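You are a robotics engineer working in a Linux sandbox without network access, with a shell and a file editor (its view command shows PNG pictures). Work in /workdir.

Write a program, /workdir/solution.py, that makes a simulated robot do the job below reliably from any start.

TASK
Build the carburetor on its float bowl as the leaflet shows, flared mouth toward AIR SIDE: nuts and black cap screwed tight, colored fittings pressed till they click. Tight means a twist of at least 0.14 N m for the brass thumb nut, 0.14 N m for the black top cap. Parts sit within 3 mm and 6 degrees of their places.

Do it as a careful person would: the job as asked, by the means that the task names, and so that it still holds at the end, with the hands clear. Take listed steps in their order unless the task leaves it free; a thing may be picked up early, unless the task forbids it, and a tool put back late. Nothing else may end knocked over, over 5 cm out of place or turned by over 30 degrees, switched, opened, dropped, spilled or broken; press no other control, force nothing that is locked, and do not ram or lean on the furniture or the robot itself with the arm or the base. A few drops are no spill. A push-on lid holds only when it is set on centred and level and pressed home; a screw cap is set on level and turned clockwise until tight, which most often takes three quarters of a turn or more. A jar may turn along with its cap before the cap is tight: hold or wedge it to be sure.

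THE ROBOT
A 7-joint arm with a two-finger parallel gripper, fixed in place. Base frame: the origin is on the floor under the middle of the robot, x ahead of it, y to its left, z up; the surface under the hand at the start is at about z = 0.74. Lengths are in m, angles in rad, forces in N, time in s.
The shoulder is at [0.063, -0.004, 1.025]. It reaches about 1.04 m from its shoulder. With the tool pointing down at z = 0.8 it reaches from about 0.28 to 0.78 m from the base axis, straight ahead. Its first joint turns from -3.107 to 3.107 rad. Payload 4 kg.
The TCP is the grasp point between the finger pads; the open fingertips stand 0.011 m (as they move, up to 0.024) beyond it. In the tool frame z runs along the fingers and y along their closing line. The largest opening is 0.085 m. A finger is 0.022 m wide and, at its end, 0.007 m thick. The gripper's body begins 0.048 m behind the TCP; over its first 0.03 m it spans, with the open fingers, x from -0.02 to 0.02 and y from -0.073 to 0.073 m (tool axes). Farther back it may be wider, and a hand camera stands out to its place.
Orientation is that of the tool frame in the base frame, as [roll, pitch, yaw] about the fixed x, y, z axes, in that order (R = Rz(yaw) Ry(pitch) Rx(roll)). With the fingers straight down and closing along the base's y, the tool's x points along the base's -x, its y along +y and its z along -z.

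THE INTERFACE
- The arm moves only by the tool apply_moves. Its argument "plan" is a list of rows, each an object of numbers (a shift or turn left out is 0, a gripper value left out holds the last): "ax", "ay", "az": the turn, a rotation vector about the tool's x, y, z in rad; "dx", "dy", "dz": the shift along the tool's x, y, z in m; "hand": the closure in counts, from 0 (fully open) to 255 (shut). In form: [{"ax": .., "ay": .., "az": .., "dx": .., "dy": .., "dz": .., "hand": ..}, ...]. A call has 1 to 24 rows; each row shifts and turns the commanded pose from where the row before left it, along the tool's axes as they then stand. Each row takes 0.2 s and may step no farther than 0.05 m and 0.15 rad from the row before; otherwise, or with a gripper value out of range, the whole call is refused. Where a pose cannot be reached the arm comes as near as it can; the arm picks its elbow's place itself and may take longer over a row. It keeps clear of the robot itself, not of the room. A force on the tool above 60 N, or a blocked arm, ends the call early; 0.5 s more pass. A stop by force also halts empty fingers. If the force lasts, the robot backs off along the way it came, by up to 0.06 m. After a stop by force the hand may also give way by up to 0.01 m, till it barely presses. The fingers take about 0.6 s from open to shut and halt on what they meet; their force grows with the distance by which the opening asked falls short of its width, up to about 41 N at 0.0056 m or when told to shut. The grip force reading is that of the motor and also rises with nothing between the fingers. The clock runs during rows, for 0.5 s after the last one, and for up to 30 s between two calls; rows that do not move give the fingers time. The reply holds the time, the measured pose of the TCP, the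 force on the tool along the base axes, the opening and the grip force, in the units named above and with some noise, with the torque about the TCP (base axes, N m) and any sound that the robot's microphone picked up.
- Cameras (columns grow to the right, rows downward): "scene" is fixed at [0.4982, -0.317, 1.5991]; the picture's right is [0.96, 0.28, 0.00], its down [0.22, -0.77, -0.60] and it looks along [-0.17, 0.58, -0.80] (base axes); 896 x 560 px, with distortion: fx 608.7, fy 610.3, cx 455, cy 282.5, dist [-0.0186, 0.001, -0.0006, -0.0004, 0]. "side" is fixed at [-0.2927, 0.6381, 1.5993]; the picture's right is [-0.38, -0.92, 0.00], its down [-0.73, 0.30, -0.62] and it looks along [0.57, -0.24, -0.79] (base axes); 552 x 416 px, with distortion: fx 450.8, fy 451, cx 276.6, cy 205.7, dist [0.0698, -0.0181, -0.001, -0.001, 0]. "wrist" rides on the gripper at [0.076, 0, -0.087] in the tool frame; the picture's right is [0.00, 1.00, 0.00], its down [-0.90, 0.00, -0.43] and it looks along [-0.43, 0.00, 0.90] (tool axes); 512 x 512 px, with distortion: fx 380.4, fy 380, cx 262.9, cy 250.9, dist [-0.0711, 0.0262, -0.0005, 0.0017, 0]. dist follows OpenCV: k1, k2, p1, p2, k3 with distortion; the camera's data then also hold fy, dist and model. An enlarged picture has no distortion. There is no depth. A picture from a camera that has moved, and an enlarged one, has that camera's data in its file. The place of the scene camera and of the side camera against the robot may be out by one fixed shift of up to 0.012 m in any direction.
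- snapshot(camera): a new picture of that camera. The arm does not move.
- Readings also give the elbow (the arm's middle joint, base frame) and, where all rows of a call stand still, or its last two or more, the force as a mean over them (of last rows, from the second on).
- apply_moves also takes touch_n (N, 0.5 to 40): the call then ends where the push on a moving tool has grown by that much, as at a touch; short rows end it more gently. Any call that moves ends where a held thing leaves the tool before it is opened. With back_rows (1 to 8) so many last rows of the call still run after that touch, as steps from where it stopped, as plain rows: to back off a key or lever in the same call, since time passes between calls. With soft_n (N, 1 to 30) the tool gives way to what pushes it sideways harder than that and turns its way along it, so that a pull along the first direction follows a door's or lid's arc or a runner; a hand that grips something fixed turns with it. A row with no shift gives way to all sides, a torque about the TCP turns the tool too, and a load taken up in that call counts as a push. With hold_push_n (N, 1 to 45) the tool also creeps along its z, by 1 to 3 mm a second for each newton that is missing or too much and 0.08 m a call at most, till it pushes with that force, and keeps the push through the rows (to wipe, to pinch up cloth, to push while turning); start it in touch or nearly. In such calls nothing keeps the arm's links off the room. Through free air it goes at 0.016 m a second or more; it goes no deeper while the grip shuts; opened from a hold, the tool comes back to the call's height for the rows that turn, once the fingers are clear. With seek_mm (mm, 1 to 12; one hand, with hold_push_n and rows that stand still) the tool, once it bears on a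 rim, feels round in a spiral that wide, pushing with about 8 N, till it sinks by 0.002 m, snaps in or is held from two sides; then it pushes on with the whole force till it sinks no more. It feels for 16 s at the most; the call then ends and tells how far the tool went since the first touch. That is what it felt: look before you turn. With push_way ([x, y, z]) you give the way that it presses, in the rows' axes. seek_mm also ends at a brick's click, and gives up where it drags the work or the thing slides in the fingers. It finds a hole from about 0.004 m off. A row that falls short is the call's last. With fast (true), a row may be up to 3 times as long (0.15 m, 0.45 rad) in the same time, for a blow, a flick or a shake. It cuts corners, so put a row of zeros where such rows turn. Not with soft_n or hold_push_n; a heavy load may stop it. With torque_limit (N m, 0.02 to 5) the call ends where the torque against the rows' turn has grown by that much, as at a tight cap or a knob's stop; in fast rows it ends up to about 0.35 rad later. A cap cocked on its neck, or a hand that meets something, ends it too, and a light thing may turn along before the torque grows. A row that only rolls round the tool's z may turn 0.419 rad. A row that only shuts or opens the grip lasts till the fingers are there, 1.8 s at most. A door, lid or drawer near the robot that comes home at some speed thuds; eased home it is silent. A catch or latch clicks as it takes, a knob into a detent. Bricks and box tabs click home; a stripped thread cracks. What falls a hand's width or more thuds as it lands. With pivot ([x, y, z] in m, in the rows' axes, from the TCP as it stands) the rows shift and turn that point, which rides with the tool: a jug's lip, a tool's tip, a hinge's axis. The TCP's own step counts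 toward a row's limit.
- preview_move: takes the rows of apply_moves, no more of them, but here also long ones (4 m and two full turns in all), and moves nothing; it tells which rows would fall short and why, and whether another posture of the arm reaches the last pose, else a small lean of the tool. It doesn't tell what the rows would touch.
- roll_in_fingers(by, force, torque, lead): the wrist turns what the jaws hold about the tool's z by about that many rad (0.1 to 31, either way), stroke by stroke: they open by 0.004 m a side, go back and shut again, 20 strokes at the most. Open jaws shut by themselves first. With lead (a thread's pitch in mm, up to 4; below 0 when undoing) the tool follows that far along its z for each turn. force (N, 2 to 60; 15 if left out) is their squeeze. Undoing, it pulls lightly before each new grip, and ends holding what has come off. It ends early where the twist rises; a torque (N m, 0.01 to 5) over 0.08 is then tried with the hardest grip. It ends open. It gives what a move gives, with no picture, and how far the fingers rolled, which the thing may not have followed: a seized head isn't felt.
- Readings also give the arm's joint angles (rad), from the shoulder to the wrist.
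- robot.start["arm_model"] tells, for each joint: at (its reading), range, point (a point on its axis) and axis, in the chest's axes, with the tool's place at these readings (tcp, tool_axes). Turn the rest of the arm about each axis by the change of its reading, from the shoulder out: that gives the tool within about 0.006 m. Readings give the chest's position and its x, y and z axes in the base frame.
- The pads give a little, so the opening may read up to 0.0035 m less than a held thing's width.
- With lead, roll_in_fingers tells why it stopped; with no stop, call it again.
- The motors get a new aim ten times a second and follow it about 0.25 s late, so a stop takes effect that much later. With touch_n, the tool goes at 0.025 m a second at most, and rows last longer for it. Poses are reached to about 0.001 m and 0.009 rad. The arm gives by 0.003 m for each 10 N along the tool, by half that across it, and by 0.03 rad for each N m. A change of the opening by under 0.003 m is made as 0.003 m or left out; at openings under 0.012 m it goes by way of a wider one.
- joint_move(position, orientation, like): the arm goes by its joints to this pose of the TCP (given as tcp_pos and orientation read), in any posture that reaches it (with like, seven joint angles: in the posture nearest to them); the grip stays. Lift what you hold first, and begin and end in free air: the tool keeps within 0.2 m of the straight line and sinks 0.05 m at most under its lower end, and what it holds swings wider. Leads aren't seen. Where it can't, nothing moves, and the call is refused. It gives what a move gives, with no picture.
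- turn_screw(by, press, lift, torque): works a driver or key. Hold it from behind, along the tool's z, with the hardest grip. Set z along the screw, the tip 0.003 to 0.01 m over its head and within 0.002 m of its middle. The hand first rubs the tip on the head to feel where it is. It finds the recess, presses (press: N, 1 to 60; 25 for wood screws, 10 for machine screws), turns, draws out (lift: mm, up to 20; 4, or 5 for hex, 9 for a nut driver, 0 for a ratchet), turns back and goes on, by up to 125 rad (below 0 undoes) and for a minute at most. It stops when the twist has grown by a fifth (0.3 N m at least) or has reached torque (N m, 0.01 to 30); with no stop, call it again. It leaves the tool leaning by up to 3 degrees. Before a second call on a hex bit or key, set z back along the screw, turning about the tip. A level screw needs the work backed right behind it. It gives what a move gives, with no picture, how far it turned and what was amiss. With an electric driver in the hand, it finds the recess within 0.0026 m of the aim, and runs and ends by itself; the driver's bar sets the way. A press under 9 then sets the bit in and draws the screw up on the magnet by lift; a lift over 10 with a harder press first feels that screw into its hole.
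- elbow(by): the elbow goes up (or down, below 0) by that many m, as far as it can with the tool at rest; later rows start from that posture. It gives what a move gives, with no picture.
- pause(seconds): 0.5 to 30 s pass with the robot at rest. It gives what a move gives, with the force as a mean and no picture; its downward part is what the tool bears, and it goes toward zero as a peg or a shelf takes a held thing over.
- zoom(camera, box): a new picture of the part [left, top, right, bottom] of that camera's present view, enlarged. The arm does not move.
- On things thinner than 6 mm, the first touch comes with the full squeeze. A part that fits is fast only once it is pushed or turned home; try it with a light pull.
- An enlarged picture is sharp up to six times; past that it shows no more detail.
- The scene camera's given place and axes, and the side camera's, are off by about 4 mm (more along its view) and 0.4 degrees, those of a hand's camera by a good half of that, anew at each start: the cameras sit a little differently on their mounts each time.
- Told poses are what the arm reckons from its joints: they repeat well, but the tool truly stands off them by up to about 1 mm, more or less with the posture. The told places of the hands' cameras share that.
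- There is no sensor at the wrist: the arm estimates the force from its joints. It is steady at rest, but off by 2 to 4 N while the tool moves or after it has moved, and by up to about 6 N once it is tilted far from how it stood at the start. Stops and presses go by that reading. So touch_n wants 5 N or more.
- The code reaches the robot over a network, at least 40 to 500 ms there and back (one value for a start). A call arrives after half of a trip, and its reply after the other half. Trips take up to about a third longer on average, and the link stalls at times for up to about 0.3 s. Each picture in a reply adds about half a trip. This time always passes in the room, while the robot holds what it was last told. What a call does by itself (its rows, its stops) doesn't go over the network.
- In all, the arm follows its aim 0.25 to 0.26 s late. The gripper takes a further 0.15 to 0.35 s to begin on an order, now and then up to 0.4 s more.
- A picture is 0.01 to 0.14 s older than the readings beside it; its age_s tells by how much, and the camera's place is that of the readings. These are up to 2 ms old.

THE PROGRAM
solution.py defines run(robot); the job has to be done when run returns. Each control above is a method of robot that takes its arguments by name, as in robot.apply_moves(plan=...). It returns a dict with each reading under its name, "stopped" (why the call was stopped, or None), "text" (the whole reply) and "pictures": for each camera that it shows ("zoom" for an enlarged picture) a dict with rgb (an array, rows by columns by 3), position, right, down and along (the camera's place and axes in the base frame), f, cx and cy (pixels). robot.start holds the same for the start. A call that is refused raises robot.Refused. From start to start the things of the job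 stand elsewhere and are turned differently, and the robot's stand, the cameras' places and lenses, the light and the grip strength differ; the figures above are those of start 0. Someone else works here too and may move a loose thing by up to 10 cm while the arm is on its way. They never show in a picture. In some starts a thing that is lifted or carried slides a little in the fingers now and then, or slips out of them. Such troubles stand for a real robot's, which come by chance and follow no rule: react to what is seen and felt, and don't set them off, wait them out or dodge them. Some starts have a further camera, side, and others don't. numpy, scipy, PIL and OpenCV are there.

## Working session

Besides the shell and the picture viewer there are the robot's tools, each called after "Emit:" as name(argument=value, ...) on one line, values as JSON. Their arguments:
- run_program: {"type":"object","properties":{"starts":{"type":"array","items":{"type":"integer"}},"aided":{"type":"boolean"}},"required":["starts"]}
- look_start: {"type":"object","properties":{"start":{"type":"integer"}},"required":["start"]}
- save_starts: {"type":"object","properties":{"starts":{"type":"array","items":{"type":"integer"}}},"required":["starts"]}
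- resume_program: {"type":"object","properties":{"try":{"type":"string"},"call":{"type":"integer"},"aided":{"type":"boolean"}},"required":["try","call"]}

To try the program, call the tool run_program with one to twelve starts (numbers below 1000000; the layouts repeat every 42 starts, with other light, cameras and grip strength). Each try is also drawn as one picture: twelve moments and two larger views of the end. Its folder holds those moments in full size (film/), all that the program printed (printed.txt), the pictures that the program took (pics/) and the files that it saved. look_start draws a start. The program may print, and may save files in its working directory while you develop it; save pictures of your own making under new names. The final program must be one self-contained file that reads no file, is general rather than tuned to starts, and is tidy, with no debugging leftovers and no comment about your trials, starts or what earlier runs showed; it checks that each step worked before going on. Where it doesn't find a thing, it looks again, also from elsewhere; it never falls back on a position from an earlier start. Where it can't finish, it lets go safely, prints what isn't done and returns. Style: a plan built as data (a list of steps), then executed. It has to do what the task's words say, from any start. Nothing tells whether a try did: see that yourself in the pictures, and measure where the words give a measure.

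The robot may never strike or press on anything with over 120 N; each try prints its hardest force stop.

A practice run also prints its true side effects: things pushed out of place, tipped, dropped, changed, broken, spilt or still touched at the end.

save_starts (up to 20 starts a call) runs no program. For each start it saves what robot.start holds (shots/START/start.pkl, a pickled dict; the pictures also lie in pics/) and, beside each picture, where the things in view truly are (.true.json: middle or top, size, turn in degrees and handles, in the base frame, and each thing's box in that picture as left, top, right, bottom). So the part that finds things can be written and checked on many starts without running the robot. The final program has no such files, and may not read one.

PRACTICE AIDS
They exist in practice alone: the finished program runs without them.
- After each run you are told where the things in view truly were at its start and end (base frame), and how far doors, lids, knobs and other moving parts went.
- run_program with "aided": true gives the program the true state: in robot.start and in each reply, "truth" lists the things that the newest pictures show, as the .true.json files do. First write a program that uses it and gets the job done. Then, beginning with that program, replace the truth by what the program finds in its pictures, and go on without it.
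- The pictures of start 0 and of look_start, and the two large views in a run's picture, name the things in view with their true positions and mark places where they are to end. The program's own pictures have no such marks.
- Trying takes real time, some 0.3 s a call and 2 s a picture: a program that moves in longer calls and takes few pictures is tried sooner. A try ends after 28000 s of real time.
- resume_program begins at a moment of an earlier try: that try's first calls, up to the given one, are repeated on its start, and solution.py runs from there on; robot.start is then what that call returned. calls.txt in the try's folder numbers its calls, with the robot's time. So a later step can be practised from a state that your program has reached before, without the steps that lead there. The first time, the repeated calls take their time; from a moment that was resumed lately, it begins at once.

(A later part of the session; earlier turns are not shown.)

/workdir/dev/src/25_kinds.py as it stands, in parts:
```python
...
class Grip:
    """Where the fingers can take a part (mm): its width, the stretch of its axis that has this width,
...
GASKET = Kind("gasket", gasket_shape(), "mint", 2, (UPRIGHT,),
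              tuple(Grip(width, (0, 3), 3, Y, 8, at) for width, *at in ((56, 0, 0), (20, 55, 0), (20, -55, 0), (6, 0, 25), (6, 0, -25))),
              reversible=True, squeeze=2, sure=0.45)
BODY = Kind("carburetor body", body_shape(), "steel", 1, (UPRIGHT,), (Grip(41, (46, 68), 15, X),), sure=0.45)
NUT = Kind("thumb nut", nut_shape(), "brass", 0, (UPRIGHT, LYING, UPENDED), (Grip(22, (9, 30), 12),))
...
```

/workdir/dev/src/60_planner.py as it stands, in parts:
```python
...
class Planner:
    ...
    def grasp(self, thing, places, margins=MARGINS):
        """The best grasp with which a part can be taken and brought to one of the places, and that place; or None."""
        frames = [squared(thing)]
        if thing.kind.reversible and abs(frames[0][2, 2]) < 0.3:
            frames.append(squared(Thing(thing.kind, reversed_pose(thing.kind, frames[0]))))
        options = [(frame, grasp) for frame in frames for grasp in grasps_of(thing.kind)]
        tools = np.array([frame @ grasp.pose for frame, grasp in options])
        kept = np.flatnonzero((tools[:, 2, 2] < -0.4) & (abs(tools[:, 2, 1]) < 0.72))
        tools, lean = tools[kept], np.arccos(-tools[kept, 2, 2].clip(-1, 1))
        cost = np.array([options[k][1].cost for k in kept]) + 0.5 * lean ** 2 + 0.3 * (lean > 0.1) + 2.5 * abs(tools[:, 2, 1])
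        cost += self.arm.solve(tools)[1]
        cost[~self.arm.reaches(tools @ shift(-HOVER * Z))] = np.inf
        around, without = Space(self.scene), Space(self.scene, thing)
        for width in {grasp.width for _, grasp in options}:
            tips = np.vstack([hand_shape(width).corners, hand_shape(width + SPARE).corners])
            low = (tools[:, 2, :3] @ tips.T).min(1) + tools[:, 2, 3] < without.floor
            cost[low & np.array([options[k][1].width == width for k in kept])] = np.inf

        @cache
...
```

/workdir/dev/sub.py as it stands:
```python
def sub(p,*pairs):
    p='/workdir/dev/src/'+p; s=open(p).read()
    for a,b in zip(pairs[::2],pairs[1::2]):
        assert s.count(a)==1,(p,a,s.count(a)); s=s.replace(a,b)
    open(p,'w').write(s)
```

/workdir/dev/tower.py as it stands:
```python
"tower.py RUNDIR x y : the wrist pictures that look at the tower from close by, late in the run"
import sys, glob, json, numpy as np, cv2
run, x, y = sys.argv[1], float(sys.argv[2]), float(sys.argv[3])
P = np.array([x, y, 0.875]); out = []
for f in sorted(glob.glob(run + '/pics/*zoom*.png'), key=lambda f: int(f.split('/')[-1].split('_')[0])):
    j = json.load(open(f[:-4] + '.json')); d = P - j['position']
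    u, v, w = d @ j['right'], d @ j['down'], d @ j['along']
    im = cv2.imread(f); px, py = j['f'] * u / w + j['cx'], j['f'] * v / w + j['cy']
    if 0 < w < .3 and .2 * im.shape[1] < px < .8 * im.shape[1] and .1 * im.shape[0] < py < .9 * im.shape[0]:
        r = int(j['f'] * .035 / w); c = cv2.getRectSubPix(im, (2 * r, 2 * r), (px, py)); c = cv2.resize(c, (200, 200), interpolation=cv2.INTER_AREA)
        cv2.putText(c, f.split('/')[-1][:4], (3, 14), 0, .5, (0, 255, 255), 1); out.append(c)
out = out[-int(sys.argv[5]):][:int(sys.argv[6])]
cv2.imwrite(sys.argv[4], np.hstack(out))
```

```bash
cd /workdir; python3 - <<'E'
import sys; sys.path.insert(0,'dev')
from sub import sub
sub('60_planner.py', """        kept = np.flatnonzero((tools[:, 2, 2] < -0.4) & (abs(tools[:, 2, 1]) < 0.72))
""", """        kept = np.flatnonzero((tools[:, 2, 2] < -0.4) & (abs(tools[:, 2, 1]) < 0.72))
        if not len(kept):
            return None
""")
sub('25_kinds.py', """              tuple(Grip(width, (0, 3), 3, Y, 8, at) for width, *at in ((56, 0, 0), (20, 55, 0), (20, -55, 0), (6, 0, 25), (6, 0, -25))),
""", """              tuple(Grip(width, (0, 3), 3, Y, 8, at)
                    for width, *at in ((56, 0, 0), (20, 55, 0), (20, -55, 0), (6, 0, 25), (6, 0, -25))),
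""")
E
python3 dev/final.py; awk 'length>135' solution.py; wc -l solution.py; python3 -m pyflakes solution.py 2>&1 | head; cat dev/src/10_geometry.py | head -120
```

```text
2030 solution.py
python3.13: No module named pyflakes
"""Builds the carburetor on its float bowl, step by step as the leaflet shows.

The parts are found by colour and outline in the hand camera's pictures and
measured by fitting their edges. Each is gripped, stood upright if need be,
measured again in the fingers, and then set in, pressed or screwed home.
Shapes are given in mm; everything else is in m, rad and N.
"""
from contextlib import contextmanager, suppress
from copy import copy
from dataclasses import dataclass, replace
from functools import cache, cached_property, partial
from itertools import chain, islice, product

import cv2
import numpy as np
from scipy import ndimage
from scipy.spatial import ConvexHull, cKDTree
from scipy.spatial.transform import Rotation

MM, DEG = 1e-3, np.pi / 180
X, Y, Z = np.eye(3)


class Trouble(Exception):
    """Something did not go as it should."""


# ---------------------------------------------------------------- geometry

def norm(v):
    return np.linalg.norm(v, axis=-1)


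def unit(v):
    return np.asarray(v, float) / (norm(v)[..., None] + 1e-12)


def wrap(angle):
    return (angle + np.pi) % (2 * np.pi) - np.pi


def between(u, v):
    return np.arccos(np.clip((unit(u) * unit(v)).sum(-1), -1, 1))


def spin(axis, angle):
    return Rotation.from_rotvec(np.asarray(angle, float)[..., None] * axis).as_matrix()


def pose(R=np.eye(3), p=(0, 0, 0)):
    T = np.eye(4)
    T[:3, :3], T[:3, 3] = R, p
    return T


def shift(p):
    return pose(p=p)


def turned(axis, angle):
    return pose(spin(axis, angle))


def inv(T):
    return pose(T[:3, :3].T, -T[:3, :3].T @ T[:3, 3])


def put(T, points):
    return np.asarray(points) @ T[:3, :3].T + T[:3, 3]


def about(point, axis, angle):
    """The turn about an axis through a point."""
    return shift(point) @ turned(axis, angle) @ shift(-point)


def twist(x):
    """The pose of a shift x[:3] and a rotation vector x[3:]."""
    return pose(Rotation.from_rotvec(x[3:]).as_matrix(), x[:3])


def untwist(T):
    return np.r_[T[:3, 3], Rotation.from_matrix(T[:3, :3]).as_rotvec()]


def level(heading):
    return np.array([np.cos(heading), np.sin(heading), 0])


def heading_of(v):
    return np.arctan2(v[1], v[0])


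def circle(axis, count):
    """Unit vectors all round an axis."""
    a = unit(np.cross(axis, X if abs(axis[0]) < 0.8 else Y))
    angles = (np.arange(count)[:, None] + 0.5) * 2 * np.pi / count
    return a * np.cos(angles) + np.cross(axis, a) * np.sin(angles)


def grid(*axes):
    return np.stack(np.meshgrid(*axes, indexing="ij"), -1).reshape(-1, len(axes))


class Shape:
    """A thing as coloured cones, blocks and thin plates, with its sharp edges.

    bore: the radius and the height of an opening down its axis, through which one can look in.
    """

    def __init__(self, bore=None):
        self.cones, self.blocks, self.plates, self.spots, self.ways, self.bore = [], [], [], [], [], bore

    def ring(self, centre, radius, axis=Z):
        out = circle(axis, 12 + 2 * round(radius))
        self.spots.append((centre + radius * out) * MM)
        self.ways.append(np.cross(axis, out))
        return self

    def line(self, *corners):
```

Emit:
run_program(starts=[160,161,162,163,164,165,166,167,168,169,170,171])

```text
start 160: the program ran to its end; ended at 1827 s after 955 calls; force stops 0; side effects: none; picture: runs/053_start160/film.png
truly, at the start (base frame, m): black float middle [0.225, 0.649, 0.752], turned 117.0 degrees; black float middle [0.305, 0.474, 0.752], turned -131.0 degrees; green bowl gasket middle [0.141, 0.608, 0.755], turned -45.0 degrees; carburetor body middle [0.371, 0.594, 0.779], turned 27.0 degrees; throttle slide middle [0.58, 0.175, 0.769], turned -36.0 degrees; brass jet needle middle [0.623, 0.368, 0.778], turned -45.0 degrees; slide spring middle [0.429, 0.417, 0.752], turned 26.0 degrees; brass thumb nut middle [0.284, 0.393, 0.751], turned 86.0 degrees; brass thumb nut middle [0.116, 0.531, 0.751],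 turned 114.0 degrees; black top cap middle [0.457, 0.236, 0.758], turned -124.0 degrees; red cable boot middle [0.549, 0.349, 0.748], turned -64.0 degrees; blue choke plunger middle [0.687, 0.043, 0.748], turned -100.0 degrees; yellow vent cap middle [0.707, 0.283, 0.773], turned -45.0 degrees; white fuel inlet middle [0.749, 0.241, 0.779], turned -45.0 degrees
truly, at the end (base frame, m): black float middle [0.494, 0.496, 0.776], turned 135.0 degrees; black float middle [0.516, 0.473, 0.776], turned 137.0 degrees; green bowl gasket middle [0.505, 0.485, 0.793], turned -45.0 degrees; carburetor body middle [0.505, 0.483, 0.834], turned -45.0 degrees; throttle slide middle [0.506, 0.484, 0.836], turned -14.0 degrees; brass jet needle middle [0.506, 0.484, 0.838], turned -33.0 degrees; slide spring middle [0.507, 0.484, 0.872], turned -5.0 degrees; brass thumb nut middle [0.551, 0.439, 0.815], turned -72.0 degrees; brass thumb nut middle [0.46, 0.53, 0.815], turned -85.0 degrees; black top cap middle [0.506, 0.484, 0.882], turned 43.0 degrees; red cable boot middle [0.506, 0.484, 0.903], turned -57.0 degrees; blue choke plunger middle [0.532, 0.51, 0.859], turned -61.0 degrees; yellow vent cap middle [0.479, 0.457, 0.859], turned -43.0 degrees; white fuel inlet middle [0.512, 0.45, 0.848], turned 75.0 degrees
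Done: first float on its pin
Done: second float on its pin
Done: gasket over the studs
Done: body over the studs
Done: first thumb nut
Done: second thumb nut
Done: white inlet in the side boss
Done: blue choke in the rear boss
Done: yellow vent in the front boss
Done: slide in the tower
Done: needle in the slide
Done: spring in the slide
Done: black cap on the tower
Done: red boot on the cap

start 161: the program ran to its end; ended at 1897 s after 989 calls; force stops 0; side effects: none; picture: runs/053_start161/film.png
truly, at the start (base frame, m): black float middle [0.591, 0.376, 0.752], turned 43.0 degrees; black float middle [0.212, 0.38, 0.752], turned 117.0 degrees; green bowl gasket middle [0.141, 0.467, 0.755], turned -45.0 degrees; carburetor body middle [0.396, 0.459, 0.779], turned 65.0 degrees; throttle slide middle [0.479, 0.024, 0.769], turned -94.0 degrees; brass jet needle middle [0.623, 0.227, 0.778], turned -45.0 degrees; slide spring middle [0.528, 0.143, 0.752], turned -136.0 degrees; brass thumb nut middle [0.276, 0.605, 0.751], turned 44.0 degrees; brass thumb nut middle [0.305, 0.525, 0.751], turned 118.0 degrees; black top cap middle [0.624, -0.052, 0.758], turned -30.0 degrees; red cable boot middle [0.639, 0.322, 0.748], turned 72.0 degrees; blue choke plunger middle [0.613, 0.052, 0.748], turned 144.0 degrees; yellow vent cap middle [0.707, 0.142, 0.773], turned -45.0 degrees; white fuel inlet middle [0.75, 0.099, 0.779], turned -45.0 degrees
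truly, at the end (base frame, m): black float middle [0.495, 0.354, 0.776], turned 135.0 degrees; black float middle [0.517, 0.331, 0.776], turned 136.0 degrees; green bowl gasket middle [0.506, 0.343, 0.793], turned 135.0 degrees; carburetor body middle [0.504, 0.341, 0.834], turned -45.0 degrees; throttle slide middle [0.506, 0.343, 0.836], turned -66.0 degrees; brass jet needle middle [0.506, 0.343, 0.838], turned -59.0 degrees; slide spring middle [0.506, 0.344, 0.872], turned -119.0 degrees; brass thumb nut middle [0.551, 0.298, 0.815], turned -84.0 degrees; brass thumb nut middle [0.46, 0.388, 0.815], turned -83.0 degrees; black top cap middle [0.505, 0.343, 0.882], turned 145.0 degrees; red cable boot middle [0.505, 0.343, 0.903], turned 134.0 degrees; blue choke plunger middle [0.531, 0.368, 0.859], turned -96.0 degrees; yellow vent cap middle [0.479, 0.316, 0.859], turned -30.0 degrees; white fuel inlet middle [0.511, 0.309, 0.848], turned 61.0 degrees
Done: first float on its pin
Done: second float on its pin
Done: gasket over the studs
Done: body over the studs
Done: first thumb nut
Done: second thumb nut
Done: white inlet in the side boss
Done: blue choke in the rear boss
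Done: yellow vent in the front boss
Done: slide in the tower
Done: needle in the slide
Done: spring in the slide
Done: black cap on the tower
Done: red boot on the cap

start 162: the program ran to its end; ended at 1840 s after 1013 calls; force stops 0; side effects: none; picture: runs/053_start162/film.png
truly, at the start (base frame, m): black float middle [0.278, 0.37, 0.752], turned -112.0 degrees; black float middle [0.441, 0.288, 0.752], turned -143.0 degrees; green bowl gasket middle [0.212, 0.467, 0.755], turned -45.0 degrees; carburetor body middle [0.409, 0.469, 0.779], turned 81.0 degrees; throttle slide middle [0.621, 0.014, 0.769], turned 174.0 degrees; brass jet needle middle [0.694, 0.227, 0.778], turned -45.0 degrees; slide spring middle [0.568, 0.197, 0.752], turned -61.0 degrees; brass thumb nut middle [0.098, 0.469, 0.751], turned -92.0 degrees; brass thumb nut middle [0.169, 0.591, 0.751], turned -3.0 degrees; black top cap middle [0.362, 0.253, 0.758], turned -140.0 degrees; red cable boot middle [0.372, 0.317, 0.748], turned 138.0 degrees; blue choke plunger middle [0.703, 0.276, 0.748], turned 6.0 degrees; yellow vent cap middle [0.778, 0.142, 0.773], turned -45.0 degrees; white fuel inlet middle [0.82, 0.099, 0.779], turned -45.0 degrees
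truly, at the end (base frame, m): black float middle [0.587, 0.331, 0.776], turned -42.0 degrees; black float middle [0.564, 0.355, 0.776], turned 134.0 degrees; green bowl gasket middle [0.576, 0.343, 0.793], turned 135.0 degrees; carburetor body middle [0.575, 0.342, 0.834], turned -45.0 degrees; throttle slide middle [0.576, 0.343, 0.836], turned -163.0 degrees; brass jet needle middle [0.576, 0.343, 0.838], turned -49.0 degrees; brass thumb nut middle [0.621, 0.298, 0.815], turned -92.0 degrees; brass thumb nut middle [0.531, 0.388, 0.815], turned -102.0 degrees; black top cap middle [0.577, 0.343, 0.881], turned -86.0 degrees; red cable boot middle [0.577, 0.343, 0.903], turned -78.0 degrees; blue choke plunger middle [0.602, 0.369, 0.859], turned -179.0 degrees; yellow vent cap middle [0.55, 0.316, 0.859], turned -30.0 degrees; white fuel inlet middle [0.582, 0.309, 0.848], turned 44.0 degrees
Done: first float on its pin
Done: second float on its pin
Done: gasket over the studs
Done: body over the studs
Done: first thumb nut
Done: second thumb nut
Done: white inlet in the side boss
Done: blue choke in the rear boss
Done: yellow vent in the front boss
Done: slide in the tower
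Done: needle in the slide
Done: spring in the slide
Done: black cap on the tower
Done: red boot on the cap

start 163: the program ran to its end; ended at 1929 s after 996 calls; force stops 0; side effects: none; picture: runs/053_start163/film.png
truly, at the start (base frame, m): black float middle [0.24, 0.754, 0.752], turned -139.0 degrees; black float middle [0.37, 0.685, 0.752], turned -15.0 degrees; green bowl gasket middle [0.141, 0.537, 0.755], turned -45.0 degrees; carburetor body middle [0.394, 0.528, 0.779], turned -84.0 degrees; throttle slide middle [0.859, 0.103, 0.769], turned 20.0 degrees; brass jet needle middle [0.623, 0.298, 0.778], turned -45.0 degrees; slide spring middle [0.561, 0.231, 0.752], turned 142.0 degrees; brass thumb nut middle [0.048, 0.541, 0.751], turned 53.0 degrees; brass thumb nut middle [0.224, 0.35, 0.751], turned 178.0 degrees; black top cap middle [0.64, 0.194, 0.758], turned 47.0 degrees; red cable boot middle [0.74, 0.072, 0.748], turned 15.0 degrees; blue choke plunger middle [0.478, 0.262, 0.748], turned -100.0 degrees; yellow vent cap middle [0.707, 0.212, 0.773], turned -45.0 degrees; white fuel inlet middle [0.75, 0.17, 0.779], turned -45.0 degrees
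truly, at the end (base frame, m): black float middle [0.494, 0.426, 0.776], turned 135.0 degrees; black float middle [0.518, 0.403, 0.776], turned -46.0 degrees; green bowl gasket middle [0.506, 0.414, 0.793], turned 135.0 degrees; carburetor body middle [0.503, 0.412, 0.834], turned -45.0 degrees; throttle slide middle [0.504, 0.413, 0.836], turned 78.0 degrees; brass jet needle middle [0.505, 0.413, 0.838], turned -46.0 degrees; slide spring middle [0.505, 0.414, 0.872], turned 157.0 degrees; brass thumb nut middle [0.46, 0.459, 0.815], turned -83.0 degrees; brass thumb nut middle [0.551, 0.369, 0.815], turned -72.0 degrees; black top cap middle [0.505, 0.414, 0.882], turned -135.0 degrees; red cable boot middle [0.505, 0.414, 0.903], turned 150.0 degrees; blue choke plunger middle [0.53, 0.439, 0.859], turned -68.0 degrees; yellow vent cap middle [0.478, 0.387, 0.859], turned -45.0 degrees; white fuel inlet middle [0.51, 0.38, 0.848], turned 42.0 degrees
Done: first float on its pin
Done: second float on its pin
Done: gasket over the studs
Done: body over the studs
Done: first thumb nut
Done: second thumb nut
Done: white inlet in the side boss
Done: blue choke in the rear boss
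Done: yellow vent in the front boss
Done: slide in the tower
Done: needle in the slide
Done: spring in the slide
Done: black cap on the tower
Done: red boot on the cap

start 164: the program ran to its end; ended at 2240 s after 1160 calls; force stops 0; side effects: none; picture: runs/053_start164/film.png
truly, at the start (base frame, m): black float middle [0.422, 0.313, 0.752], turned -165.0 degrees; black float middle [0.278, 0.395, 0.752], turned 64.0 degrees; green bowl gasket middle [0.212, 0.537, 0.755], turned -45.0 degrees; carburetor body middle [0.394, 0.629, 0.779], turned 126.0 degrees; throttle slide middle [0.728, 0.178, 0.769], turned -156.0 degrees; brass jet needle middle [0.694, 0.298, 0.778], turned -45.0 degrees; slide spring middle [0.654, 0.34, 0.752], turned -113.0 degrees; brass thumb nut middle [0.214, 0.417, 0.751], turned 64.0 degrees; brass thumb nut middle [0.46, 0.48, 0.751], turned -113.0 degrees; black top cap middle [0.6, 0.217, 0.758], turned -122.0 degrees; red cable boot middle [0.67, 0.12, 0.748], turned -73.0 degrees; blue choke plunger middle [0.863, 0.163, 0.748], turned -148.0 degrees; yellow vent cap middle [0.778, 0.212, 0.773], turned -45.0 degrees; white fuel inlet middle [0.82, 0.17, 0.779], turned -45.0 degrees
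truly, at the end (base frame, m): black float middle [0.564, 0.425, 0.776], turned 137.0 degrees; black float middle [0.588, 0.402, 0.776], turned 135.0 degrees; green bowl gasket middle [0.577, 0.413, 0.793], turned 135.0 degrees; carburetor body middle [0.576, 0.412, 0.834], turned -45.0 degrees; throttle slide middle [0.578, 0.413, 0.836], turned -123.0 degrees; brass jet needle middle [0.577, 0.413, 0.838], turned 40.0 degrees; slide spring middle [0.578, 0.413, 0.872], turned -54.0 degrees; brass thumb nut middle [0.621, 0.369, 0.815], turned 107.0 degrees; brass thumb nut middle [0.531, 0.459, 0.815], turned 169.0 degrees; black top cap middle [0.577, 0.413, 0.882], turned 51.0 degrees; red cable boot middle [0.577, 0.413, 0.903], turned 137.0 degrees; blue choke plunger middle [0.603, 0.439, 0.859], turned -5.0 degrees; yellow vent cap middle [0.55, 0.387, 0.859], turned -14.0 degrees; white fuel inlet middle [0.583, 0.38, 0.848], turned 26.0 degrees
Done: first float on its pin
Done: second float on its pin
Done: gasket over the studs
Done: body over the studs
first thumb nut: the thumb nut slipped out of the fingers
Done: first thumb nut
Done: second thumb nut
Done: white inlet in the side boss
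Done: blue choke in the rear boss
Done: yellow vent in the front boss
Done: slide in the tower
Done: needle in the slide
Done: spring in the slide
Done: black cap on the tower
Done: red boot on the cap

start 165: the program ran to its end; ended at 2085 s after 1218 calls; force stops 0; side effects: none; picture: runs/053_start165/film.png
truly, at the start (base frame, m): black float middle [0.422, 0.616, 0.752], turned 78.0 degrees; black float middle [0.419, 0.238, 0.752], turned 100.0 degrees; green bowl gasket middle [0.177, 0.502, 0.755], turned -45.0 degrees; carburetor body middle [0.35, 0.373, 0.779], turned 93.0 degrees; throttle slide middle [0.644, 0.306, 0.769], turned -171.0 degrees; brass jet needle middle [0.659, 0.262, 0.778], turned -45.0 degrees; slide spring middle [0.588, 0.245, 0.752], turned 66.0 degrees; brass thumb nut middle [0.276, 0.639, 0.751], turned -61.0 degrees; brass thumb nut middle [0.366, 0.556, 0.751], turned 1.0 degrees; black top cap middle [0.686, 0.089, 0.758], turned 116.0 degrees; red cable boot middle [0.213, 0.339, 0.748], turned -5.0 degrees; blue choke plunger middle [0.689, -0.038, 0.748], turned -39.0 degrees; yellow vent cap middle [0.742, 0.177, 0.773], turned -45.0 degrees; white fuel inlet middle [0.785, 0.134, 0.779], turned -45.0 degrees
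truly, at the end (base frame, m): black float middle [0.53, 0.39, 0.776], turned 133.0 degrees; black float middle [0.553, 0.367, 0.776], turned 135.0 degrees; green bowl gasket middle [0.541, 0.378, 0.793], turned 135.0 degrees; carburetor body middle [0.539, 0.377, 0.834], turned -45.0 degrees; throttle slide middle [0.541, 0.378, 0.836], turned -123.0 degrees; brass jet needle middle [0.541, 0.378, 0.838], turned 21.0 degrees; slide spring middle [0.541, 0.379, 0.872], turned 81.0 degrees; brass thumb nut middle [0.586, 0.333, 0.815], turned -38.0 degrees; brass thumb nut middle [0.496, 0.424, 0.815], turned -81.0 degrees; black top cap middle [0.541, 0.378, 0.882], turned -71.0 degrees; red cable boot middle [0.541, 0.378, 0.903], turned 142.0 degrees; blue choke plunger middle [0.566, 0.404, 0.859], turned -108.0 degrees; yellow vent cap middle [0.514, 0.351, 0.859], turned 14.0 degrees; white fuel inlet middle [0.546, 0.344, 0.848], turned 29.0 degrees
Done: first float on its pin
Done: second float on its pin
Done: gasket over the studs
Done: body over the studs
Not sure that this is fast: first thumb nut
Done: first thumb nut
Done: second thumb nut
Done: white inlet in the side boss
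Done: blue choke in the rear boss
Done: yellow vent in the front boss
Done: slide in the tower
Done: needle in the slide
Done: spring in the slide
Done: black cap on the tower
Done: red boot on the cap

start 166: the program ran to its end; ended at 2072 s after 1045 calls; force stops 0; side effects: none; picture: runs/053_start166/film.png
truly, at the start (base frame, m): black float middle [0.32, 0.443, 0.752], turned -162.0 degrees; black float middle [0.468, 0.293, 0.752], turned -58.0 degrees; green bowl gasket middle [0.141, 0.608, 0.755], turned -45.0 degrees; carburetor body middle [0.326, 0.632, 0.779], turned -16.0 degrees; throttle slide middle [0.546, 0.339, 0.769], turned -101.0 degrees; brass jet needle middle [0.623, 0.368, 0.778], turned -45.0 degrees; slide spring middle [0.426, 0.438, 0.752], turned 20.0 degrees; brass thumb nut middle [0.159, 0.728, 0.751], turned -155.0 degrees; brass thumb nut middle [0.199, 0.845, 0.751], turned 26.0 degrees; black top cap middle [0.691, 0.182, 0.758], turned -19.0 degrees; red cable boot middle [0.363, 0.303, 0.748], turned -143.0 degrees; blue choke plunger middle [0.369, 0.37, 0.748], turned -148.0 degrees; yellow vent cap middle [0.707, 0.283, 0.773], turned -45.0 degrees; white fuel inlet middle [0.749, 0.241, 0.779], turned -45.0 degrees
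truly, at the end (base frame, m): black float middle [0.517, 0.473, 0.776], turned 137.0 degrees; black float middle [0.494, 0.496, 0.776], turned -44.0 degrees; green bowl gasket middle [0.505, 0.485, 0.793], turned -45.0 degrees; carburetor body middle [0.505, 0.483, 0.834], turned -45.0 degrees; brass thumb nut middle [0.46, 0.53, 0.815], turned -67.0 degrees; brass thumb nut middle [0.551, 0.439, 0.815], turned -31.0 degrees; black top cap middle [0.506, 0.485, 0.882], turned 163.0 degrees; red cable boot middle [0.506, 0.485, 0.903], turned -50.0 degrees; blue choke plunger middle [0.532, 0.51, 0.859], turned -15.0 degrees; yellow vent cap middle [0.479, 0.458, 0.859], turned -59.0 degrees; white fuel inlet middle [0.512, 0.451, 0.848], turned 26.0 degrees
Done: first float on its pin
Done: second float on its pin
Done: gasket over the studs
Done: body over the studs
first thumb nut: the thumb nut slipped out of the fingers
Done: first thumb nut
second thumb nut: the thumb nut slipped out of the fingers
Done: second thumb nut
Done: white inlet in the side boss
Done: blue choke in the rear boss
Done: yellow vent in the front boss
Done: slide in the tower
Done: needle in the slide
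Done: spring in the slide
Done: black cap on the tower
Done: red boot on the cap

start 167: the program ran to its end; ended at 1773 s after 986 calls; force stops 0; side effects: none; picture: runs/053_start167/film.png
truly, at the start (base frame, m): black float middle [0.464, 0.191, 0.752], turned 37.0 degrees; black float middle [0.271, 0.345, 0.752], turned 177.0 degrees; green bowl gasket middle [0.177, 0.502, 0.755], turned -45.0 degrees; carburetor body middle [0.396, 0.541, 0.779], turned -39.0 degrees; throttle slide middle [0.553, 0.112, 0.769], turned -13.0 degrees; brass jet needle middle [0.659, 0.262, 0.778], turned -45.0 degrees; slide spring middle [0.604, 0.253, 0.752], turned 0.0 degrees; brass thumb nut middle [0.306, 0.508, 0.751], turned 128.0 degrees; brass thumb nut middle [0.194, 0.653, 0.751], turned 123.0 degrees; black top cap middle [0.733, 0.268, 0.758], turned 177.0 degrees; red cable boot middle [0.339, 0.242, 0.748], turned -19.0 degrees; blue choke plunger middle [0.441, 0.242, 0.748], turned -143.0 degrees; yellow vent cap middle [0.742, 0.177, 0.773], turned -45.0 degrees; white fuel inlet middle [0.785, 0.135, 0.779], turned -45.0 degrees
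truly, at the end (base frame, m): black float middle [0.552, 0.367, 0.776], turned 134.0 degrees; black float middle [0.53, 0.39, 0.776], turned 135.0 degrees; green bowl gasket middle [0.541, 0.379, 0.793], turned 135.0 degrees; carburetor body middle [0.539, 0.378, 0.834], turned -45.0 degrees; throttle slide middle [0.541, 0.379, 0.836], turned 13.0 degrees; brass jet needle middle [0.541, 0.379, 0.838], turned 3.0 degrees; slide spring middle [0.542, 0.38, 0.872], turned 33.0 degrees; brass thumb nut middle [0.496, 0.424, 0.815], turned -85.0 degrees; brass thumb nut middle [0.586, 0.333, 0.815], turned -87.0 degrees; black top cap middle [0.541, 0.379, 0.881], turned 22.0 degrees; red cable boot middle [0.541, 0.379, 0.903], turned -53.0 degrees; blue choke plunger middle [0.566, 0.404, 0.859], turned -21.0 degrees; yellow vent cap middle [0.514, 0.352, 0.859], turned -29.0 degrees; white fuel inlet middle [0.546, 0.345, 0.848], turned 30.0 degrees
Done: first float on its pin
Done: second float on its pin
Done: gasket over the studs
Done: body over the studs
Done: first thumb nut
Done: second thumb nut
Done: white inlet in the side boss
Done: blue choke in the rear boss
Done: yellow vent in the front boss
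Done: slide in the tower
Done: needle in the slide
Done: spring in the slide
Done: black cap on the tower
Done: red boot on the cap

start 168: the program ran to its end; ended at 1851 s after 983 calls; force stops 0; side effects: none; picture: runs/053_start168/film.png
truly, at the start (base frame, m): black float middle [0.199, 0.536, 0.752], turned -26.0 degrees; black float middle [0.05, 0.708, 0.752], turned -46.0 degrees; green bowl gasket middle [0.071, 0.537, 0.755], turned -45.0 degrees; carburetor body middle [0.216, 0.371, 0.779], turned -81.0 degrees; throttle slide middle [0.566, 0.161, 0.769], turned 58.0 degrees; brass jet needle middle [0.553, 0.298, 0.778], turned -45.0 degrees; slide spring middle [0.381, 0.256, 0.752], turned 115.0 degrees; brass thumb nut middle [0.269, 0.567, 0.751], turned 107.0 degrees; brass thumb nut middle [0.181, 0.668, 0.751], turned -107.0 degrees; black top cap middle [0.617, 0.038, 0.758], turned -176.0 degrees; red cable boot middle [0.482, 0.135, 0.748], turned -155.0 degrees; blue choke plunger middle [0.341, 0.217, 0.748], turned -100.0 degrees; yellow vent cap middle [0.636, 0.212, 0.773], turned -45.0 degrees; white fuel inlet middle [0.679, 0.17, 0.779], turned -45.0 degrees
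truly, at the end (base frame, m): black float middle [0.424, 0.425, 0.776], turned -45.0 degrees; black float middle [0.446, 0.402, 0.776], turned -44.0 degrees; green bowl gasket middle [0.435, 0.413, 0.793], turned -45.0 degrees; carburetor body middle [0.433, 0.413, 0.834], turned -45.0 degrees; throttle slide middle [0.434, 0.415, 0.836], turned 86.0 degrees; brass jet needle middle [0.434, 0.415, 0.838], turned -36.0 degrees; slide spring middle [0.435, 0.415, 0.872], turned 116.0 degrees; brass thumb nut middle [0.48, 0.368, 0.815], turned -84.0 degrees; brass thumb nut middle [0.39, 0.459, 0.815], turned -103.0 degrees; black top cap middle [0.435, 0.414, 0.882], turned 21.0 degrees; red cable boot middle [0.435, 0.414, 0.903], turned 165.0 degrees; blue choke plunger middle [0.46, 0.44, 0.859], turned -114.0 degrees; yellow vent cap middle [0.408, 0.387, 0.859], turned -30.0 degrees; white fuel inlet middle [0.441, 0.38, 0.848], turned 31.0 degrees
Done: first float on its pin
Done: second float on its pin
Done: gasket over the studs
Done: body over the studs
Done: first thumb nut
Done: second thumb nut
Done: white inlet in the side boss
Done: blue choke in the rear boss
Done: yellow vent in the front boss
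Done: slide in the tower
Done: needle in the slide
Done: spring in the slide
Done: black cap on the tower
Done: red boot on the cap

start 169: the program ran to its end; ended at 1980 s after 985 calls; force stops 0; side effects: none; picture: runs/053_start169/film.png
truly, at the start (base frame, m): black float middle [0.403, 0.534, 0.752], turned 122.0 degrees; black float middle [0.379, 0.111, 0.752], turned -113.0 degrees; green bowl gasket middle [0.144, 0.462, 0.755], turned -43.0 degrees; carburetor body middle [0.285, 0.379, 0.779], turned 57.0 degrees; throttle slide middle [0.495, 0.029, 0.769], turned 47.0 degrees; brass jet needle middle [0.623, 0.227, 0.778], turned -45.0 degrees; slide spring middle [0.415, 0.354, 0.752], turned -129.0 degrees; brass thumb nut middle [0.258, 0.241, 0.751], turned -161.0 degrees; brass thumb nut middle [0.352, 0.484, 0.751], turned -21.0 degrees; black top cap middle [0.395, 0.246, 0.758], turned -68.0 degrees; red cable boot middle [0.468, 0.114, 0.748], turned -150.0 degrees; blue choke plunger middle [0.633, 0.34, 0.748], turned 76.0 degrees; yellow vent cap middle [0.707, 0.142, 0.773], turned -45.0 degrees; white fuel inlet middle [0.75, 0.099, 0.779], turned -45.0 degrees
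truly, at the end (base frame, m): black float middle [0.495, 0.354, 0.776], turned 137.0 degrees; black float middle [0.517, 0.331, 0.776], turned -44.0 degrees; green bowl gasket middle [0.505, 0.343, 0.793], turned 135.0 degrees; carburetor body middle [0.505, 0.342, 0.834], turned -45.0 degrees; throttle slide middle [0.506, 0.344, 0.836], turned 93.0 degrees; brass jet needle middle [0.507, 0.343, 0.838], turned 46.0 degrees; slide spring middle [0.507, 0.344, 0.872], turned -129.0 degrees; brass thumb nut middle [0.551, 0.298, 0.815], turned -124.0 degrees; brass thumb nut middle [0.46, 0.388, 0.815], turned -77.0 degrees; black top cap middle [0.506, 0.344, 0.882], turned 100.0 degrees; red cable boot middle [0.506, 0.344, 0.903], turned 153.0 degrees; blue choke plunger middle [0.532, 0.369, 0.859], turned -91.0 degrees; yellow vent cap middle [0.479, 0.317, 0.859], turned -63.0 degrees; white fuel inlet middle [0.512, 0.31, 0.848], turned 59.0 degrees
Done: first float on its pin
Done: second float on its pin
Done: gasket over the studs
Done: body over the studs
Done: first thumb nut
second thumb nut: the thumb nut is no longer at its place
Done: second thumb nut
Done: white inlet in the side boss
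Done: blue choke in the rear boss
Done: yellow vent in the front boss
Done: slide in the tower
Done: needle in the slide
Done: spring in the slide
Done: black cap on the tower
Done: red boot on the cap

start 170: the program ran to its end; ended at 2013 s after 1055 calls; force stops 0; side effects: none; picture: runs/053_start170/film.png
truly, at the start (base frame, m): black float middle [0.255, 0.58, 0.752], turned -64.0 degrees; black float middle [-0.049, 0.537, 0.752], turned 90.0 degrees; green bowl gasket middle [0.034, 0.576, 0.755], turned -40.0 degrees; carburetor body middle [0.343, 0.276, 0.779], turned -169.0 degrees; throttle slide middle [0.637, 0.314, 0.769], turned -27.0 degrees; brass jet needle middle [0.517, 0.333, 0.778], turned -45.0 degrees; slide spring middle [0.765, 0.163, 0.752], turned -107.0 degrees; brass thumb nut middle [0.316, 0.434, 0.751], turned 79.0 degrees; brass thumb nut middle [0.329, 0.566, 0.751], turned -121.0 degrees; black top cap middle [0.499, 0.127, 0.758], turned -31.0 degrees; red cable boot middle [0.478, 0.576, 0.748], turned -150.0 degrees; blue choke plunger middle [0.484, 0.247, 0.748], turned -11.0 degrees; yellow vent cap middle [0.601, 0.248, 0.773], turned -45.0 degrees; white fuel inlet middle [0.643, 0.205, 0.779], turned -45.0 degrees
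truly, at the end (base frame, m): black float middle [0.411, 0.437, 0.776], turned -45.0 degrees; black float middle [0.388, 0.461, 0.776], turned -46.0 degrees; green bowl gasket middle [0.4, 0.448, 0.793], turned -45.0 degrees; carburetor body middle [0.398, 0.448, 0.834], turned -45.0 degrees; throttle slide middle [0.399, 0.449, 0.836], turned 66.0 degrees; brass jet needle middle [0.399, 0.449, 0.838], turned 34.0 degrees; slide spring middle [0.399, 0.45, 0.872], turned -63.0 degrees; brass thumb nut middle [0.354, 0.494, 0.815], turned -77.0 degrees; brass thumb nut middle [0.445, 0.404, 0.815], turned -58.0 degrees; black top cap middle [0.399, 0.45, 0.882], turned 156.0 degrees; red cable boot middle [0.399, 0.45, 0.903], turned 157.0 degrees; blue choke plunger middle [0.425, 0.475, 0.859], turned -71.0 degrees; yellow vent cap middle [0.372, 0.423, 0.859], turned -30.0 degrees; white fuel inlet middle [0.405, 0.416, 0.848], turned 13.0 degrees
first float on its pin: the float is no longer at its place
Done: first float on its pin
Done: second float on its pin
Done: gasket over the studs
Done: body over the studs
Done: first thumb nut
Done: second thumb nut
Done: white inlet in the side boss
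Done: blue choke in the rear boss
Done: yellow vent in the front boss
Done: slide in the tower
Done: needle in the slide
Done: spring in the slide
Done: black cap on the tower
Done: red boot on the cap

start 171: the program ran to its end; ended at 1836 s after 1048 calls; force stops 0; side effects: none; picture: runs/053_start171/film.png
truly, at the start (base frame, m): black float middle [0.511, 0.31, 0.752], turned 14.0 degrees; black float middle [0.283, 0.446, 0.752], turned -1.0 degrees; green bowl gasket middle [0.141, 0.608, 0.755], turned -45.0 degrees; carburetor body middle [0.413, 0.589, 0.779], turned 90.0 degrees; throttle slide middle [0.505, 0.162, 0.769], turned 14.0 degrees; brass jet needle middle [0.623, 0.368, 0.778], turned -45.0 degrees; slide spring middle [0.535, 0.228, 0.752], turned 21.0 degrees; brass thumb nut middle [0.353, 0.47, 0.751], turned -141.0 degrees; brass thumb nut middle [0.261, 0.69, 0.751], turned 52.0 degrees; black top cap middle [0.412, 0.316, 0.758], turned -10.0 degrees; red cable boot middle [0.466, 0.276, 0.748], turned -69.0 degrees; blue choke plunger middle [0.815, 0.203, 0.748], turned -155.0 degrees; yellow vent cap middle [0.707, 0.283, 0.773], turned -45.0 degrees; white fuel inlet middle [0.749, 0.241, 0.779], turned -45.0 degrees
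truly, at the end (base frame, m): black float middle [0.517, 0.473, 0.776], turned -47.0 degrees; black float middle [0.493, 0.496, 0.776], turned -45.0 degrees; green bowl gasket middle [0.506, 0.485, 0.793], turned -45.0 degrees; carburetor body middle [0.504, 0.483, 0.834], turned -45.0 degrees; throttle slide middle [0.505, 0.485, 0.836], turned 44.0 degrees; brass jet needle middle [0.505, 0.485, 0.838], turned -36.0 degrees; slide spring middle [0.506, 0.485, 0.872], turned 36.0 degrees; brass thumb nut middle [0.551, 0.439, 0.815], turned 117.0 degrees; brass thumb nut middle [0.46, 0.53, 0.815], turned -86.0 degrees; black top cap middle [0.506, 0.485, 0.882], turned 142.0 degrees; red cable boot middle [0.506, 0.485, 0.903], turned -49.0 degrees; blue choke plunger middle [0.531, 0.51, 0.859], turned -110.0 degrees; yellow vent cap middle [0.479, 0.458, 0.859], turned -1.0 degrees; white fuel inlet middle [0.511, 0.451, 0.848], turned 30.0 degrees
Done: first float on its pin
Done: second float on its pin
Done: gasket over the studs
Done: body over the studs
Done: first thumb nut
Done: second thumb nut
Done: white inlet in the side boss
Done: blue choke in the rear boss
Done: yellow vent in the front boss
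Done: slide in the tower
Done: needle in the slide
Done: spring in the slide
Done: black cap on the tower
Done: red boot on the cap
```

```bash
cd /workdir; cp solution.py dev/final_v3.py; cp -r dev/src dev/src_053; python3 dev/tower.py runs/053_start166 0.506 0.485 dev/a.png 14 8; python3 dev/tower.py runs/053_start162 0.576 0.343 dev/b.png 14 8; ls runs/053_start165; head -c 1500 runs/053_start165/calls.txt; cat dev/tw.py; cat dev/tw2.py
```

```text
calls.txt
film
film.png
pics
printed.txt
solution.py
1 1.2 s apply_moves
2 9.1 s joint_move
3 9.1 s snapshot
4 11.1 s joint_move
5 11.2 s snapshot
6 14.0 s joint_move
7 14.0 s snapshot
8 16.1 s joint_move
9 16.2 s snapshot
10 18.4 s joint_move
11 18.4 s snapshot
12 20.9 s joint_move
13 21.1 s snapshot
14 23.1 s joint_move
15 23.2 s snapshot
16 25.0 s joint_move
17 25.1 s snapshot
18 27.1 s joint_move
19 27.2 s snapshot
20 27.4 s snapshot
21 27.6 s snapshot
22 33.8 s joint_move
23 33.8 s zoom
24 42.9 s joint_move
25 43.0 s zoom
26 56.0 s joint_move
27 56.0 s zoom
28 65.0 s joint_move
29 65.0 s zoom
30 75.2 s joint_move
31 76.1 s joint_move
32 76.1 s zoom
33 78.0 s joint_move
34 92.3 s joint_move
35 94.2 s joint_move
36 94.2 s zoom
37 105.6 s joint_move
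38 105.7 s zoom
39 138.1 s joint_move
40 138.2 s zoom
41 147.9 s joint_move
42 147.9 s zoom
43 150.4 s apply_moves
44 153.1 s joint_move
45 153.2 s zoom
46 154.2 s apply_moves
47 157.6 s apply_moves
48 157.6 s zoom
49 159.5 s apply_moves
50 160.5 s apply_moves
51 162.2 s apply_moves
52 162.3 s zoom
53 163.7 s joint_move
54 168.3 s joint_move
55 169.2 s joint_move
56 169.3 s zoom
57 170.5 s apply_moves
58 170.6 s zoom
59 171.4 s apply_moves
60 173.7 s apply_moves
61 175.2 s apply_moves
62 176.9 s apply_moves
63 177.0 s zoom
64 178.2 s joint_move
65 178.3 s zoom
66 186.1 s joint_move
67 186.1 s zoom
68 188.8 s joint_move
69 189.6 s joint_move
70 189.7 s zoom
71 198.5 s joint_move
72 198.6 s zoom
73 200.2 s apply_moves
74 204.4 s joint_move
75 204.5 s zoom
76 205.4 s apply_moves
77 2import re,glob,sys,numpy as np
for d in sorted(glob.glob('/workdir/runs/%s*'%sys.argv[1]),key=lambda d:int(d.split('start')[1])):
    L=open(d+'/log.txt').read().split('\n'); step=None; out={}; prev=None; st=False; fine=False
    for l in L:
        if l.startswith('=='): step=int(l.split()[1])
        m=re.search(r'tz=(\S+) w=(\S+) g=(\d+)',l)
        if not m or step not in (4,5,12): continue
        tz=float(m[1])
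        if 'torque_limit' in l: prev=tz; st='torque grew' in l; fine=False
        elif "'hand'" in l:
            if prev is not None: out.setdefault(step,[]).append(('f' if fine else '!' if st else '')+'%d'%round(100*(prev-tz)))
            prev=None
        elif prev is not None: prev=tz; fine=True
    for k,v in out.items(): print(d.split('start')[1],k,' '.join(v[:48]))
import glob,re,os,numpy as np
rows=[]
for d in sorted(glob.glob('/workdir/runs/03[0-6]_*')):
    if '033' in d or '034' in d: continue
    L=open(d+'/log.txt').read().split('\n'); step=4 if d.split('/')[-1][:3] in('035','036') else None; acc={}
    for i,l in enumerate(L):
        if l.startswith('=='): step=int(l.split()[1])
        if l.startswith('# twist') and step in(4,5,12):
            c=[x for x in L[i-7:i]]
            try:
                tz=[float(re.search(r'tz=(\S+)',x).group(1)) for x in c]; g=float(re.search(r' g=(\d+)',c[2]).group(1))
            except Exception: continue
            acc.setdefault('cap' if step==12 else 'nut',[]).append((g,tz[2]-tz[3],np.mean(tz[:3])-np.mean(tz[4:]),tz[2]-tz[4]))
    if 'nut' in acc:
        a=np.array(acc['nut']); rows+=list(a)
a=np.array(rows)
for lo,hi in((20,26),(26,30),(30,34),(34,38),(38,42),(42,50)):
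    b=a[(a[:,0]>=lo)&(a[:,0]<hi)]
    print(lo,hi,len(b),'g %.0f'%b[:,0].mean(),' '.join('med %.3f sd %.3f |'%(np.median(b[:,k]),b[:,k].std()) for k in(1,2,3)))
```

View /workdir/dev/a.png

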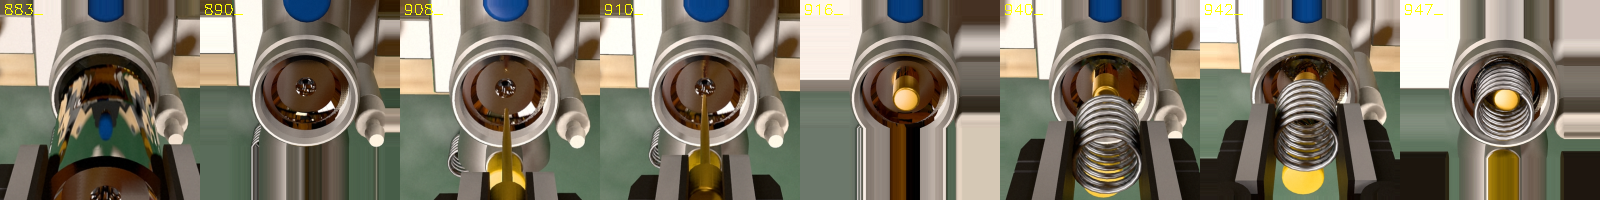

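```bash
cd /workdir; python3 dev/tw2.py; ls runs | sed 's/_start.*//' | sort | uniq -c | awk '{printf "%s:%s ",$2,$1}'; echo; grep -l bearing runs/*/log.txt | tr '\n' ' '; cat dev/dbg.py
```

```text
20 26 91 g 25 med 0.100 sd 0.127 | med 0.087 sd 0.111 | med 0.060 sd 0.136 |
26 30 52 g 28 med 0.120 sd 0.051 | med 0.137 sd 0.078 | med 0.125 sd 0.068 |
30 34 126 g 32 med 0.180 sd 0.093 | med 0.152 sd 0.087 | med 0.170 sd 0.102 |
34 38 133 g 36 med 0.160 sd 0.096 | med 0.167 sd 0.087 | med 0.170 sd 0.109 |
38 42 96 g 39 med 0.205 sd 0.083 | med 0.185 sd 0.087 | med 0.230 sd 0.112 |
42 50 30 g 43 med 0.165 sd 0.086 | med 0.190 sd 0.074 | med 0.145 sd 0.085 |
002:1 004:1 005:1 006:1 007:2 008:1 009:1 010:6 011:2 012:1 013:1 014:1 015:1 016:1 017:1 018:1 019:1 020:1 021:1 022:1 023:1 024:4 025:1 026:12 027:1 028:1 029:1 030:12 031:12 032:12 033:1 034:1 035:1 036:1 037:1 038:1 039:1 040:12 041:6 042:12 043:12 044:3 046:12 047:8 048:8 049:12 050:1 051:4 052:6 053:12 
runs/040_start45/log.txt runs/040_start46/log.txt runs/040_start51/log.txt runs/040_start57/log.txt runs/040_start58/log.txt runs/040_start64/log.txt runs/040_start65/log.txt runs/041_start45/log.txt runs/041_start46/log.txt runs/044_start40/log.txt runs/046_start128/log.txt runs/046_start136/log.txt 

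# ======== development harness
import pickle, base64, zlib, traceback, os, time
np.set_printoptions(precision=1, suppress=True, linewidth=200)
LOG = open('log.txt', 'w')
import builtins
def log(*a): builtins.print(*a, file=LOG, flush=True)
KN = {k.name: k for k in list(globals().values()) if isinstance(k, Kind)}
SN = {id(k.shape): k.name.split()[-1] if k is not CAP else 'topcap' for k in KN.values()}
class Tap:
    def __init__(s, robot, start=None, n=0): s.r = robot; s.start = start or robot.start; s.Refused = robot.Refused; s.n = n; s.truth = []; s.pics = 0
    def __getattr__(s, name):
        def call(**kw):
            t0 = time.time()
            try: r = getattr(s.r, name)(**kw)
            except s.Refused as e: log('  - %s REFUSED %s' % (name, str(e)[:150]), np.array(kw.get('like', [])), BB.arm.joints); raise
            s.n += 1; w = WALL.setdefault(name, [0, 0, 0]); w[0] += 1; w[1] += time.time() - t0; w[2] += len(r.get('pictures') or ())
            if r.get('truth'): s.truth = r['truth']
            if name in ('zoom', 'snapshot'): return r
            o = {k: v for k, v in kw.items() if k not in ('plan', 'position', 'orientation', 'like')}
            if 'plan' in kw: o['n'] = len(kw['plan']); o.update({'hand': kw['plan'][0]['hand']} if 'hand' in kw['plan'][0] else {})
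            extra = {k: v for k, v in r.items() if k not in KNOWN and not k.startswith('stopped')}
            log('  %d %s %s z=%.1f F=%s tz=%.3f w=%.1f g=%.0f %s %s' % (s.n, name[:5], o, (r['tcp_pos'][2] - .74) * 1000, np.array(r['ft_force']), r['torque'][2], r['gripper_width'] * 1000, r['grasp_force'], (r['stopped'] or '').replace('the force on the tool changed by as much as was asked','TOUCH').split('; the commanded')[0][:140], extra or ''))
            return r
        return call
KNOWN = {'stopped', 'text', 'time', 'tcp_pos', 'orientation', 'ft_force', 'torque', 'gripper_width', 'grasp_force', 'joint angles', 'elbow', 'pictures', 'truth', 'chest position', 'chest axes', 'mean force', "joints allow a turn about the tool's z of"}
_fit, _look, _spot = fit, Camera.look, Scene.spot
FITS = []; WALL = {}; T0 = time.time()
def look(self, *a, **k):
    v = _look(self, *a, **k); v.n = TAP.n; v.truth = TAP.truth; return v
Camera.look = look
def fit(shape, T, views, *a, **k):
    R, m = _fit(shape, T, views, *a, **k)
    FITS.append((TAP.n, SN.get(id(shape)), T, R, float(m), [(getattr(v, 'n', -1), v.pose) for v in views])); return R, m
import re
Finder.note = lambda self, *w: log('#', re.sub(r'np.float\d+\(([^)]*)\)', r'\1', ' '.join('%.2f' % x if isinstance(x, (float, np.floating)) else str(x) for x in w)))
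def save(b, name):
    st = dict(n=TAP.n, held=b.held and b.scene.things.index(b.held), things=[(t.kind.name, t.pose, t.score, t.loose) for t in b.scene.things], scene={k: v for k, v in vars(b.scene).items() if k != 'things'},
              cam={k: v for k, v in vars(b.camera).items() if k not in ('arm', 'first')}, arm={k: v for k, v in vars(b.arm).items() if k not in ('robot', 'reply')},
              own={k: v for k, v in vars(b).items() if k not in ('robot', 'arm', 'scene', 'camera', 'planner', 'held') and isinstance(v, (int, float, str, np.ndarray, np.floating, type(None)))},
              start={k: ({c: {q: (x[:, :, :] * 0 if q == 'rgb' else x) for q, x in p.items()} for c, p in v.items()} if k == 'pictures' else v) for k, v in TAP.start.items() if k != 'truth'})
    open(name + '.state', 'wb').write(zlib.compress(pickle.dumps(st)))
def tell(b, kind):
    B = b.scene.the(BOWL).pose
    for t in TAP.truth:
        if t['name'].split()[-1] == kind.name.split()[-1] and norm(np.array(t['centre']) - B[:3, 3]) < .2:
            log('# truth', t['name'], put(inv(B), t['centre'])[:2] / MM, 'z', [round((z - .74) * 1000) for z in t['foot_top_z']], 'tilt', t['tilt'], *(['yaw %.1f' % ((t['yaw'] - heading_of(B[:3, 0]) / DEG + 90) % 180 - 90)] if kind.sides else ['yaw %.0f bowl %.0f' % (t['yaw'], heading_of(B[:3, 0]) / DEG)] if kind in (NUT, CAP) else []))
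_do, _survey = Builder.do, Builder.survey
def do(self, step, *a, **k):
    n = PLAN.index(step)
    if n < FIRST or n in SKIP: return
    log('==', n, step.name, 'call', TAP.n, 'cpu %.0f' % time.process_time(), 'wall %.0f' % (time.time() - T0)); save(self, 'step%02d' % n)
    if n > LAST: raise SystemError('end of test')
    try: return _do(self, step, *a, **k)
    finally: tell(self, step.kind)
def survey(self):
    global BB; BB = self
    if not STATE:
        _survey(self); B = inv(self.scene.the(BOWL).pose)
        log('error', self.camera.error * 1000, 'table %.4f' % self.scene.table, 'clutter', len(self.scene.clutter))
        for t in self.scene.things: log('thing', t.kind.name, '%.2f' % t.score, put(B, t.middle) / MM, 'up %.1f' % t.pose[2, 2], '%.0f' % (heading_of((B @ t.pose)[:3, 0]) / DEG))
        return
    st = ST; self.scene.things = [Thing(KN[k], *r) for k, *r in st['things']]
    vars(self.scene).update(st['scene']); vars(self.camera).update(st['cam']); vars(self.arm).update(st['arm']); vars(self).update(st['own'])
    self.held = None if st.get('held') is None else self.scene.things[st['held']]
    if 'experiment' in globals(): experiment(self); raise SystemError
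Builder.do, Builder.survey = do, survey
_mh = Builder.measure_hold
def measure_hold(self, view):
    _mh(self, view); p = self.held
    c = [t for t in view.truth if t['name'].split()[-1] == p.kind.name.split()[-1] and norm(np.array(t['centre']) - p.middle) < .04]
    if c:
        m = (p.corners.min(0) + p.corners.max(0)) / 2; e = (m - c[0]['centre']) / MM
        log('#   err', e, 'tilt %.0f/%.0f' % (between(p.pose[:3, 2], Z) / DEG, c[0]['tilt']), '!!' if norm(e) > 2.5 else '')
Builder.measure_hold = measure_hold
_br = Builder.bear_round
def bear_round(self, seat, *a):
    aim = self.arm.aim; self.camera.look(self.held.corners); self.arm.aim = aim; tell(self, NUT); _br(self, seat, *a)
Builder.bear_round = bear_round
_line_up = Builder.line_up
def line_up(self, place):
    r = _line_up(self, place); self.seat_ = r[0]; save(self, 'line%d' % TAP.n); return r
Builder.line_up = line_up
_run = run
def run(robot):
    global TAP, ST
    ST = pickle.loads(zlib.decompress(base64.b64decode(STATE))) if STATE else None
    TAP = Tap(robot, ST and ST['start'], ST['n'] if ST else 0)
    try: _run(TAP)
    except SystemError: pass
    except Exception: log(traceback.format_exc()); print(traceback.format_exc()[-300:])
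    pickle.dump(FITS, open('fits.pkl', 'wb')); log('cpu %.0f' % time.process_time(), 'calls', TAP.n, 'wall %.0f' % (time.time() - T0), {k: np.round(v) for k, v in WALL.items()})
```

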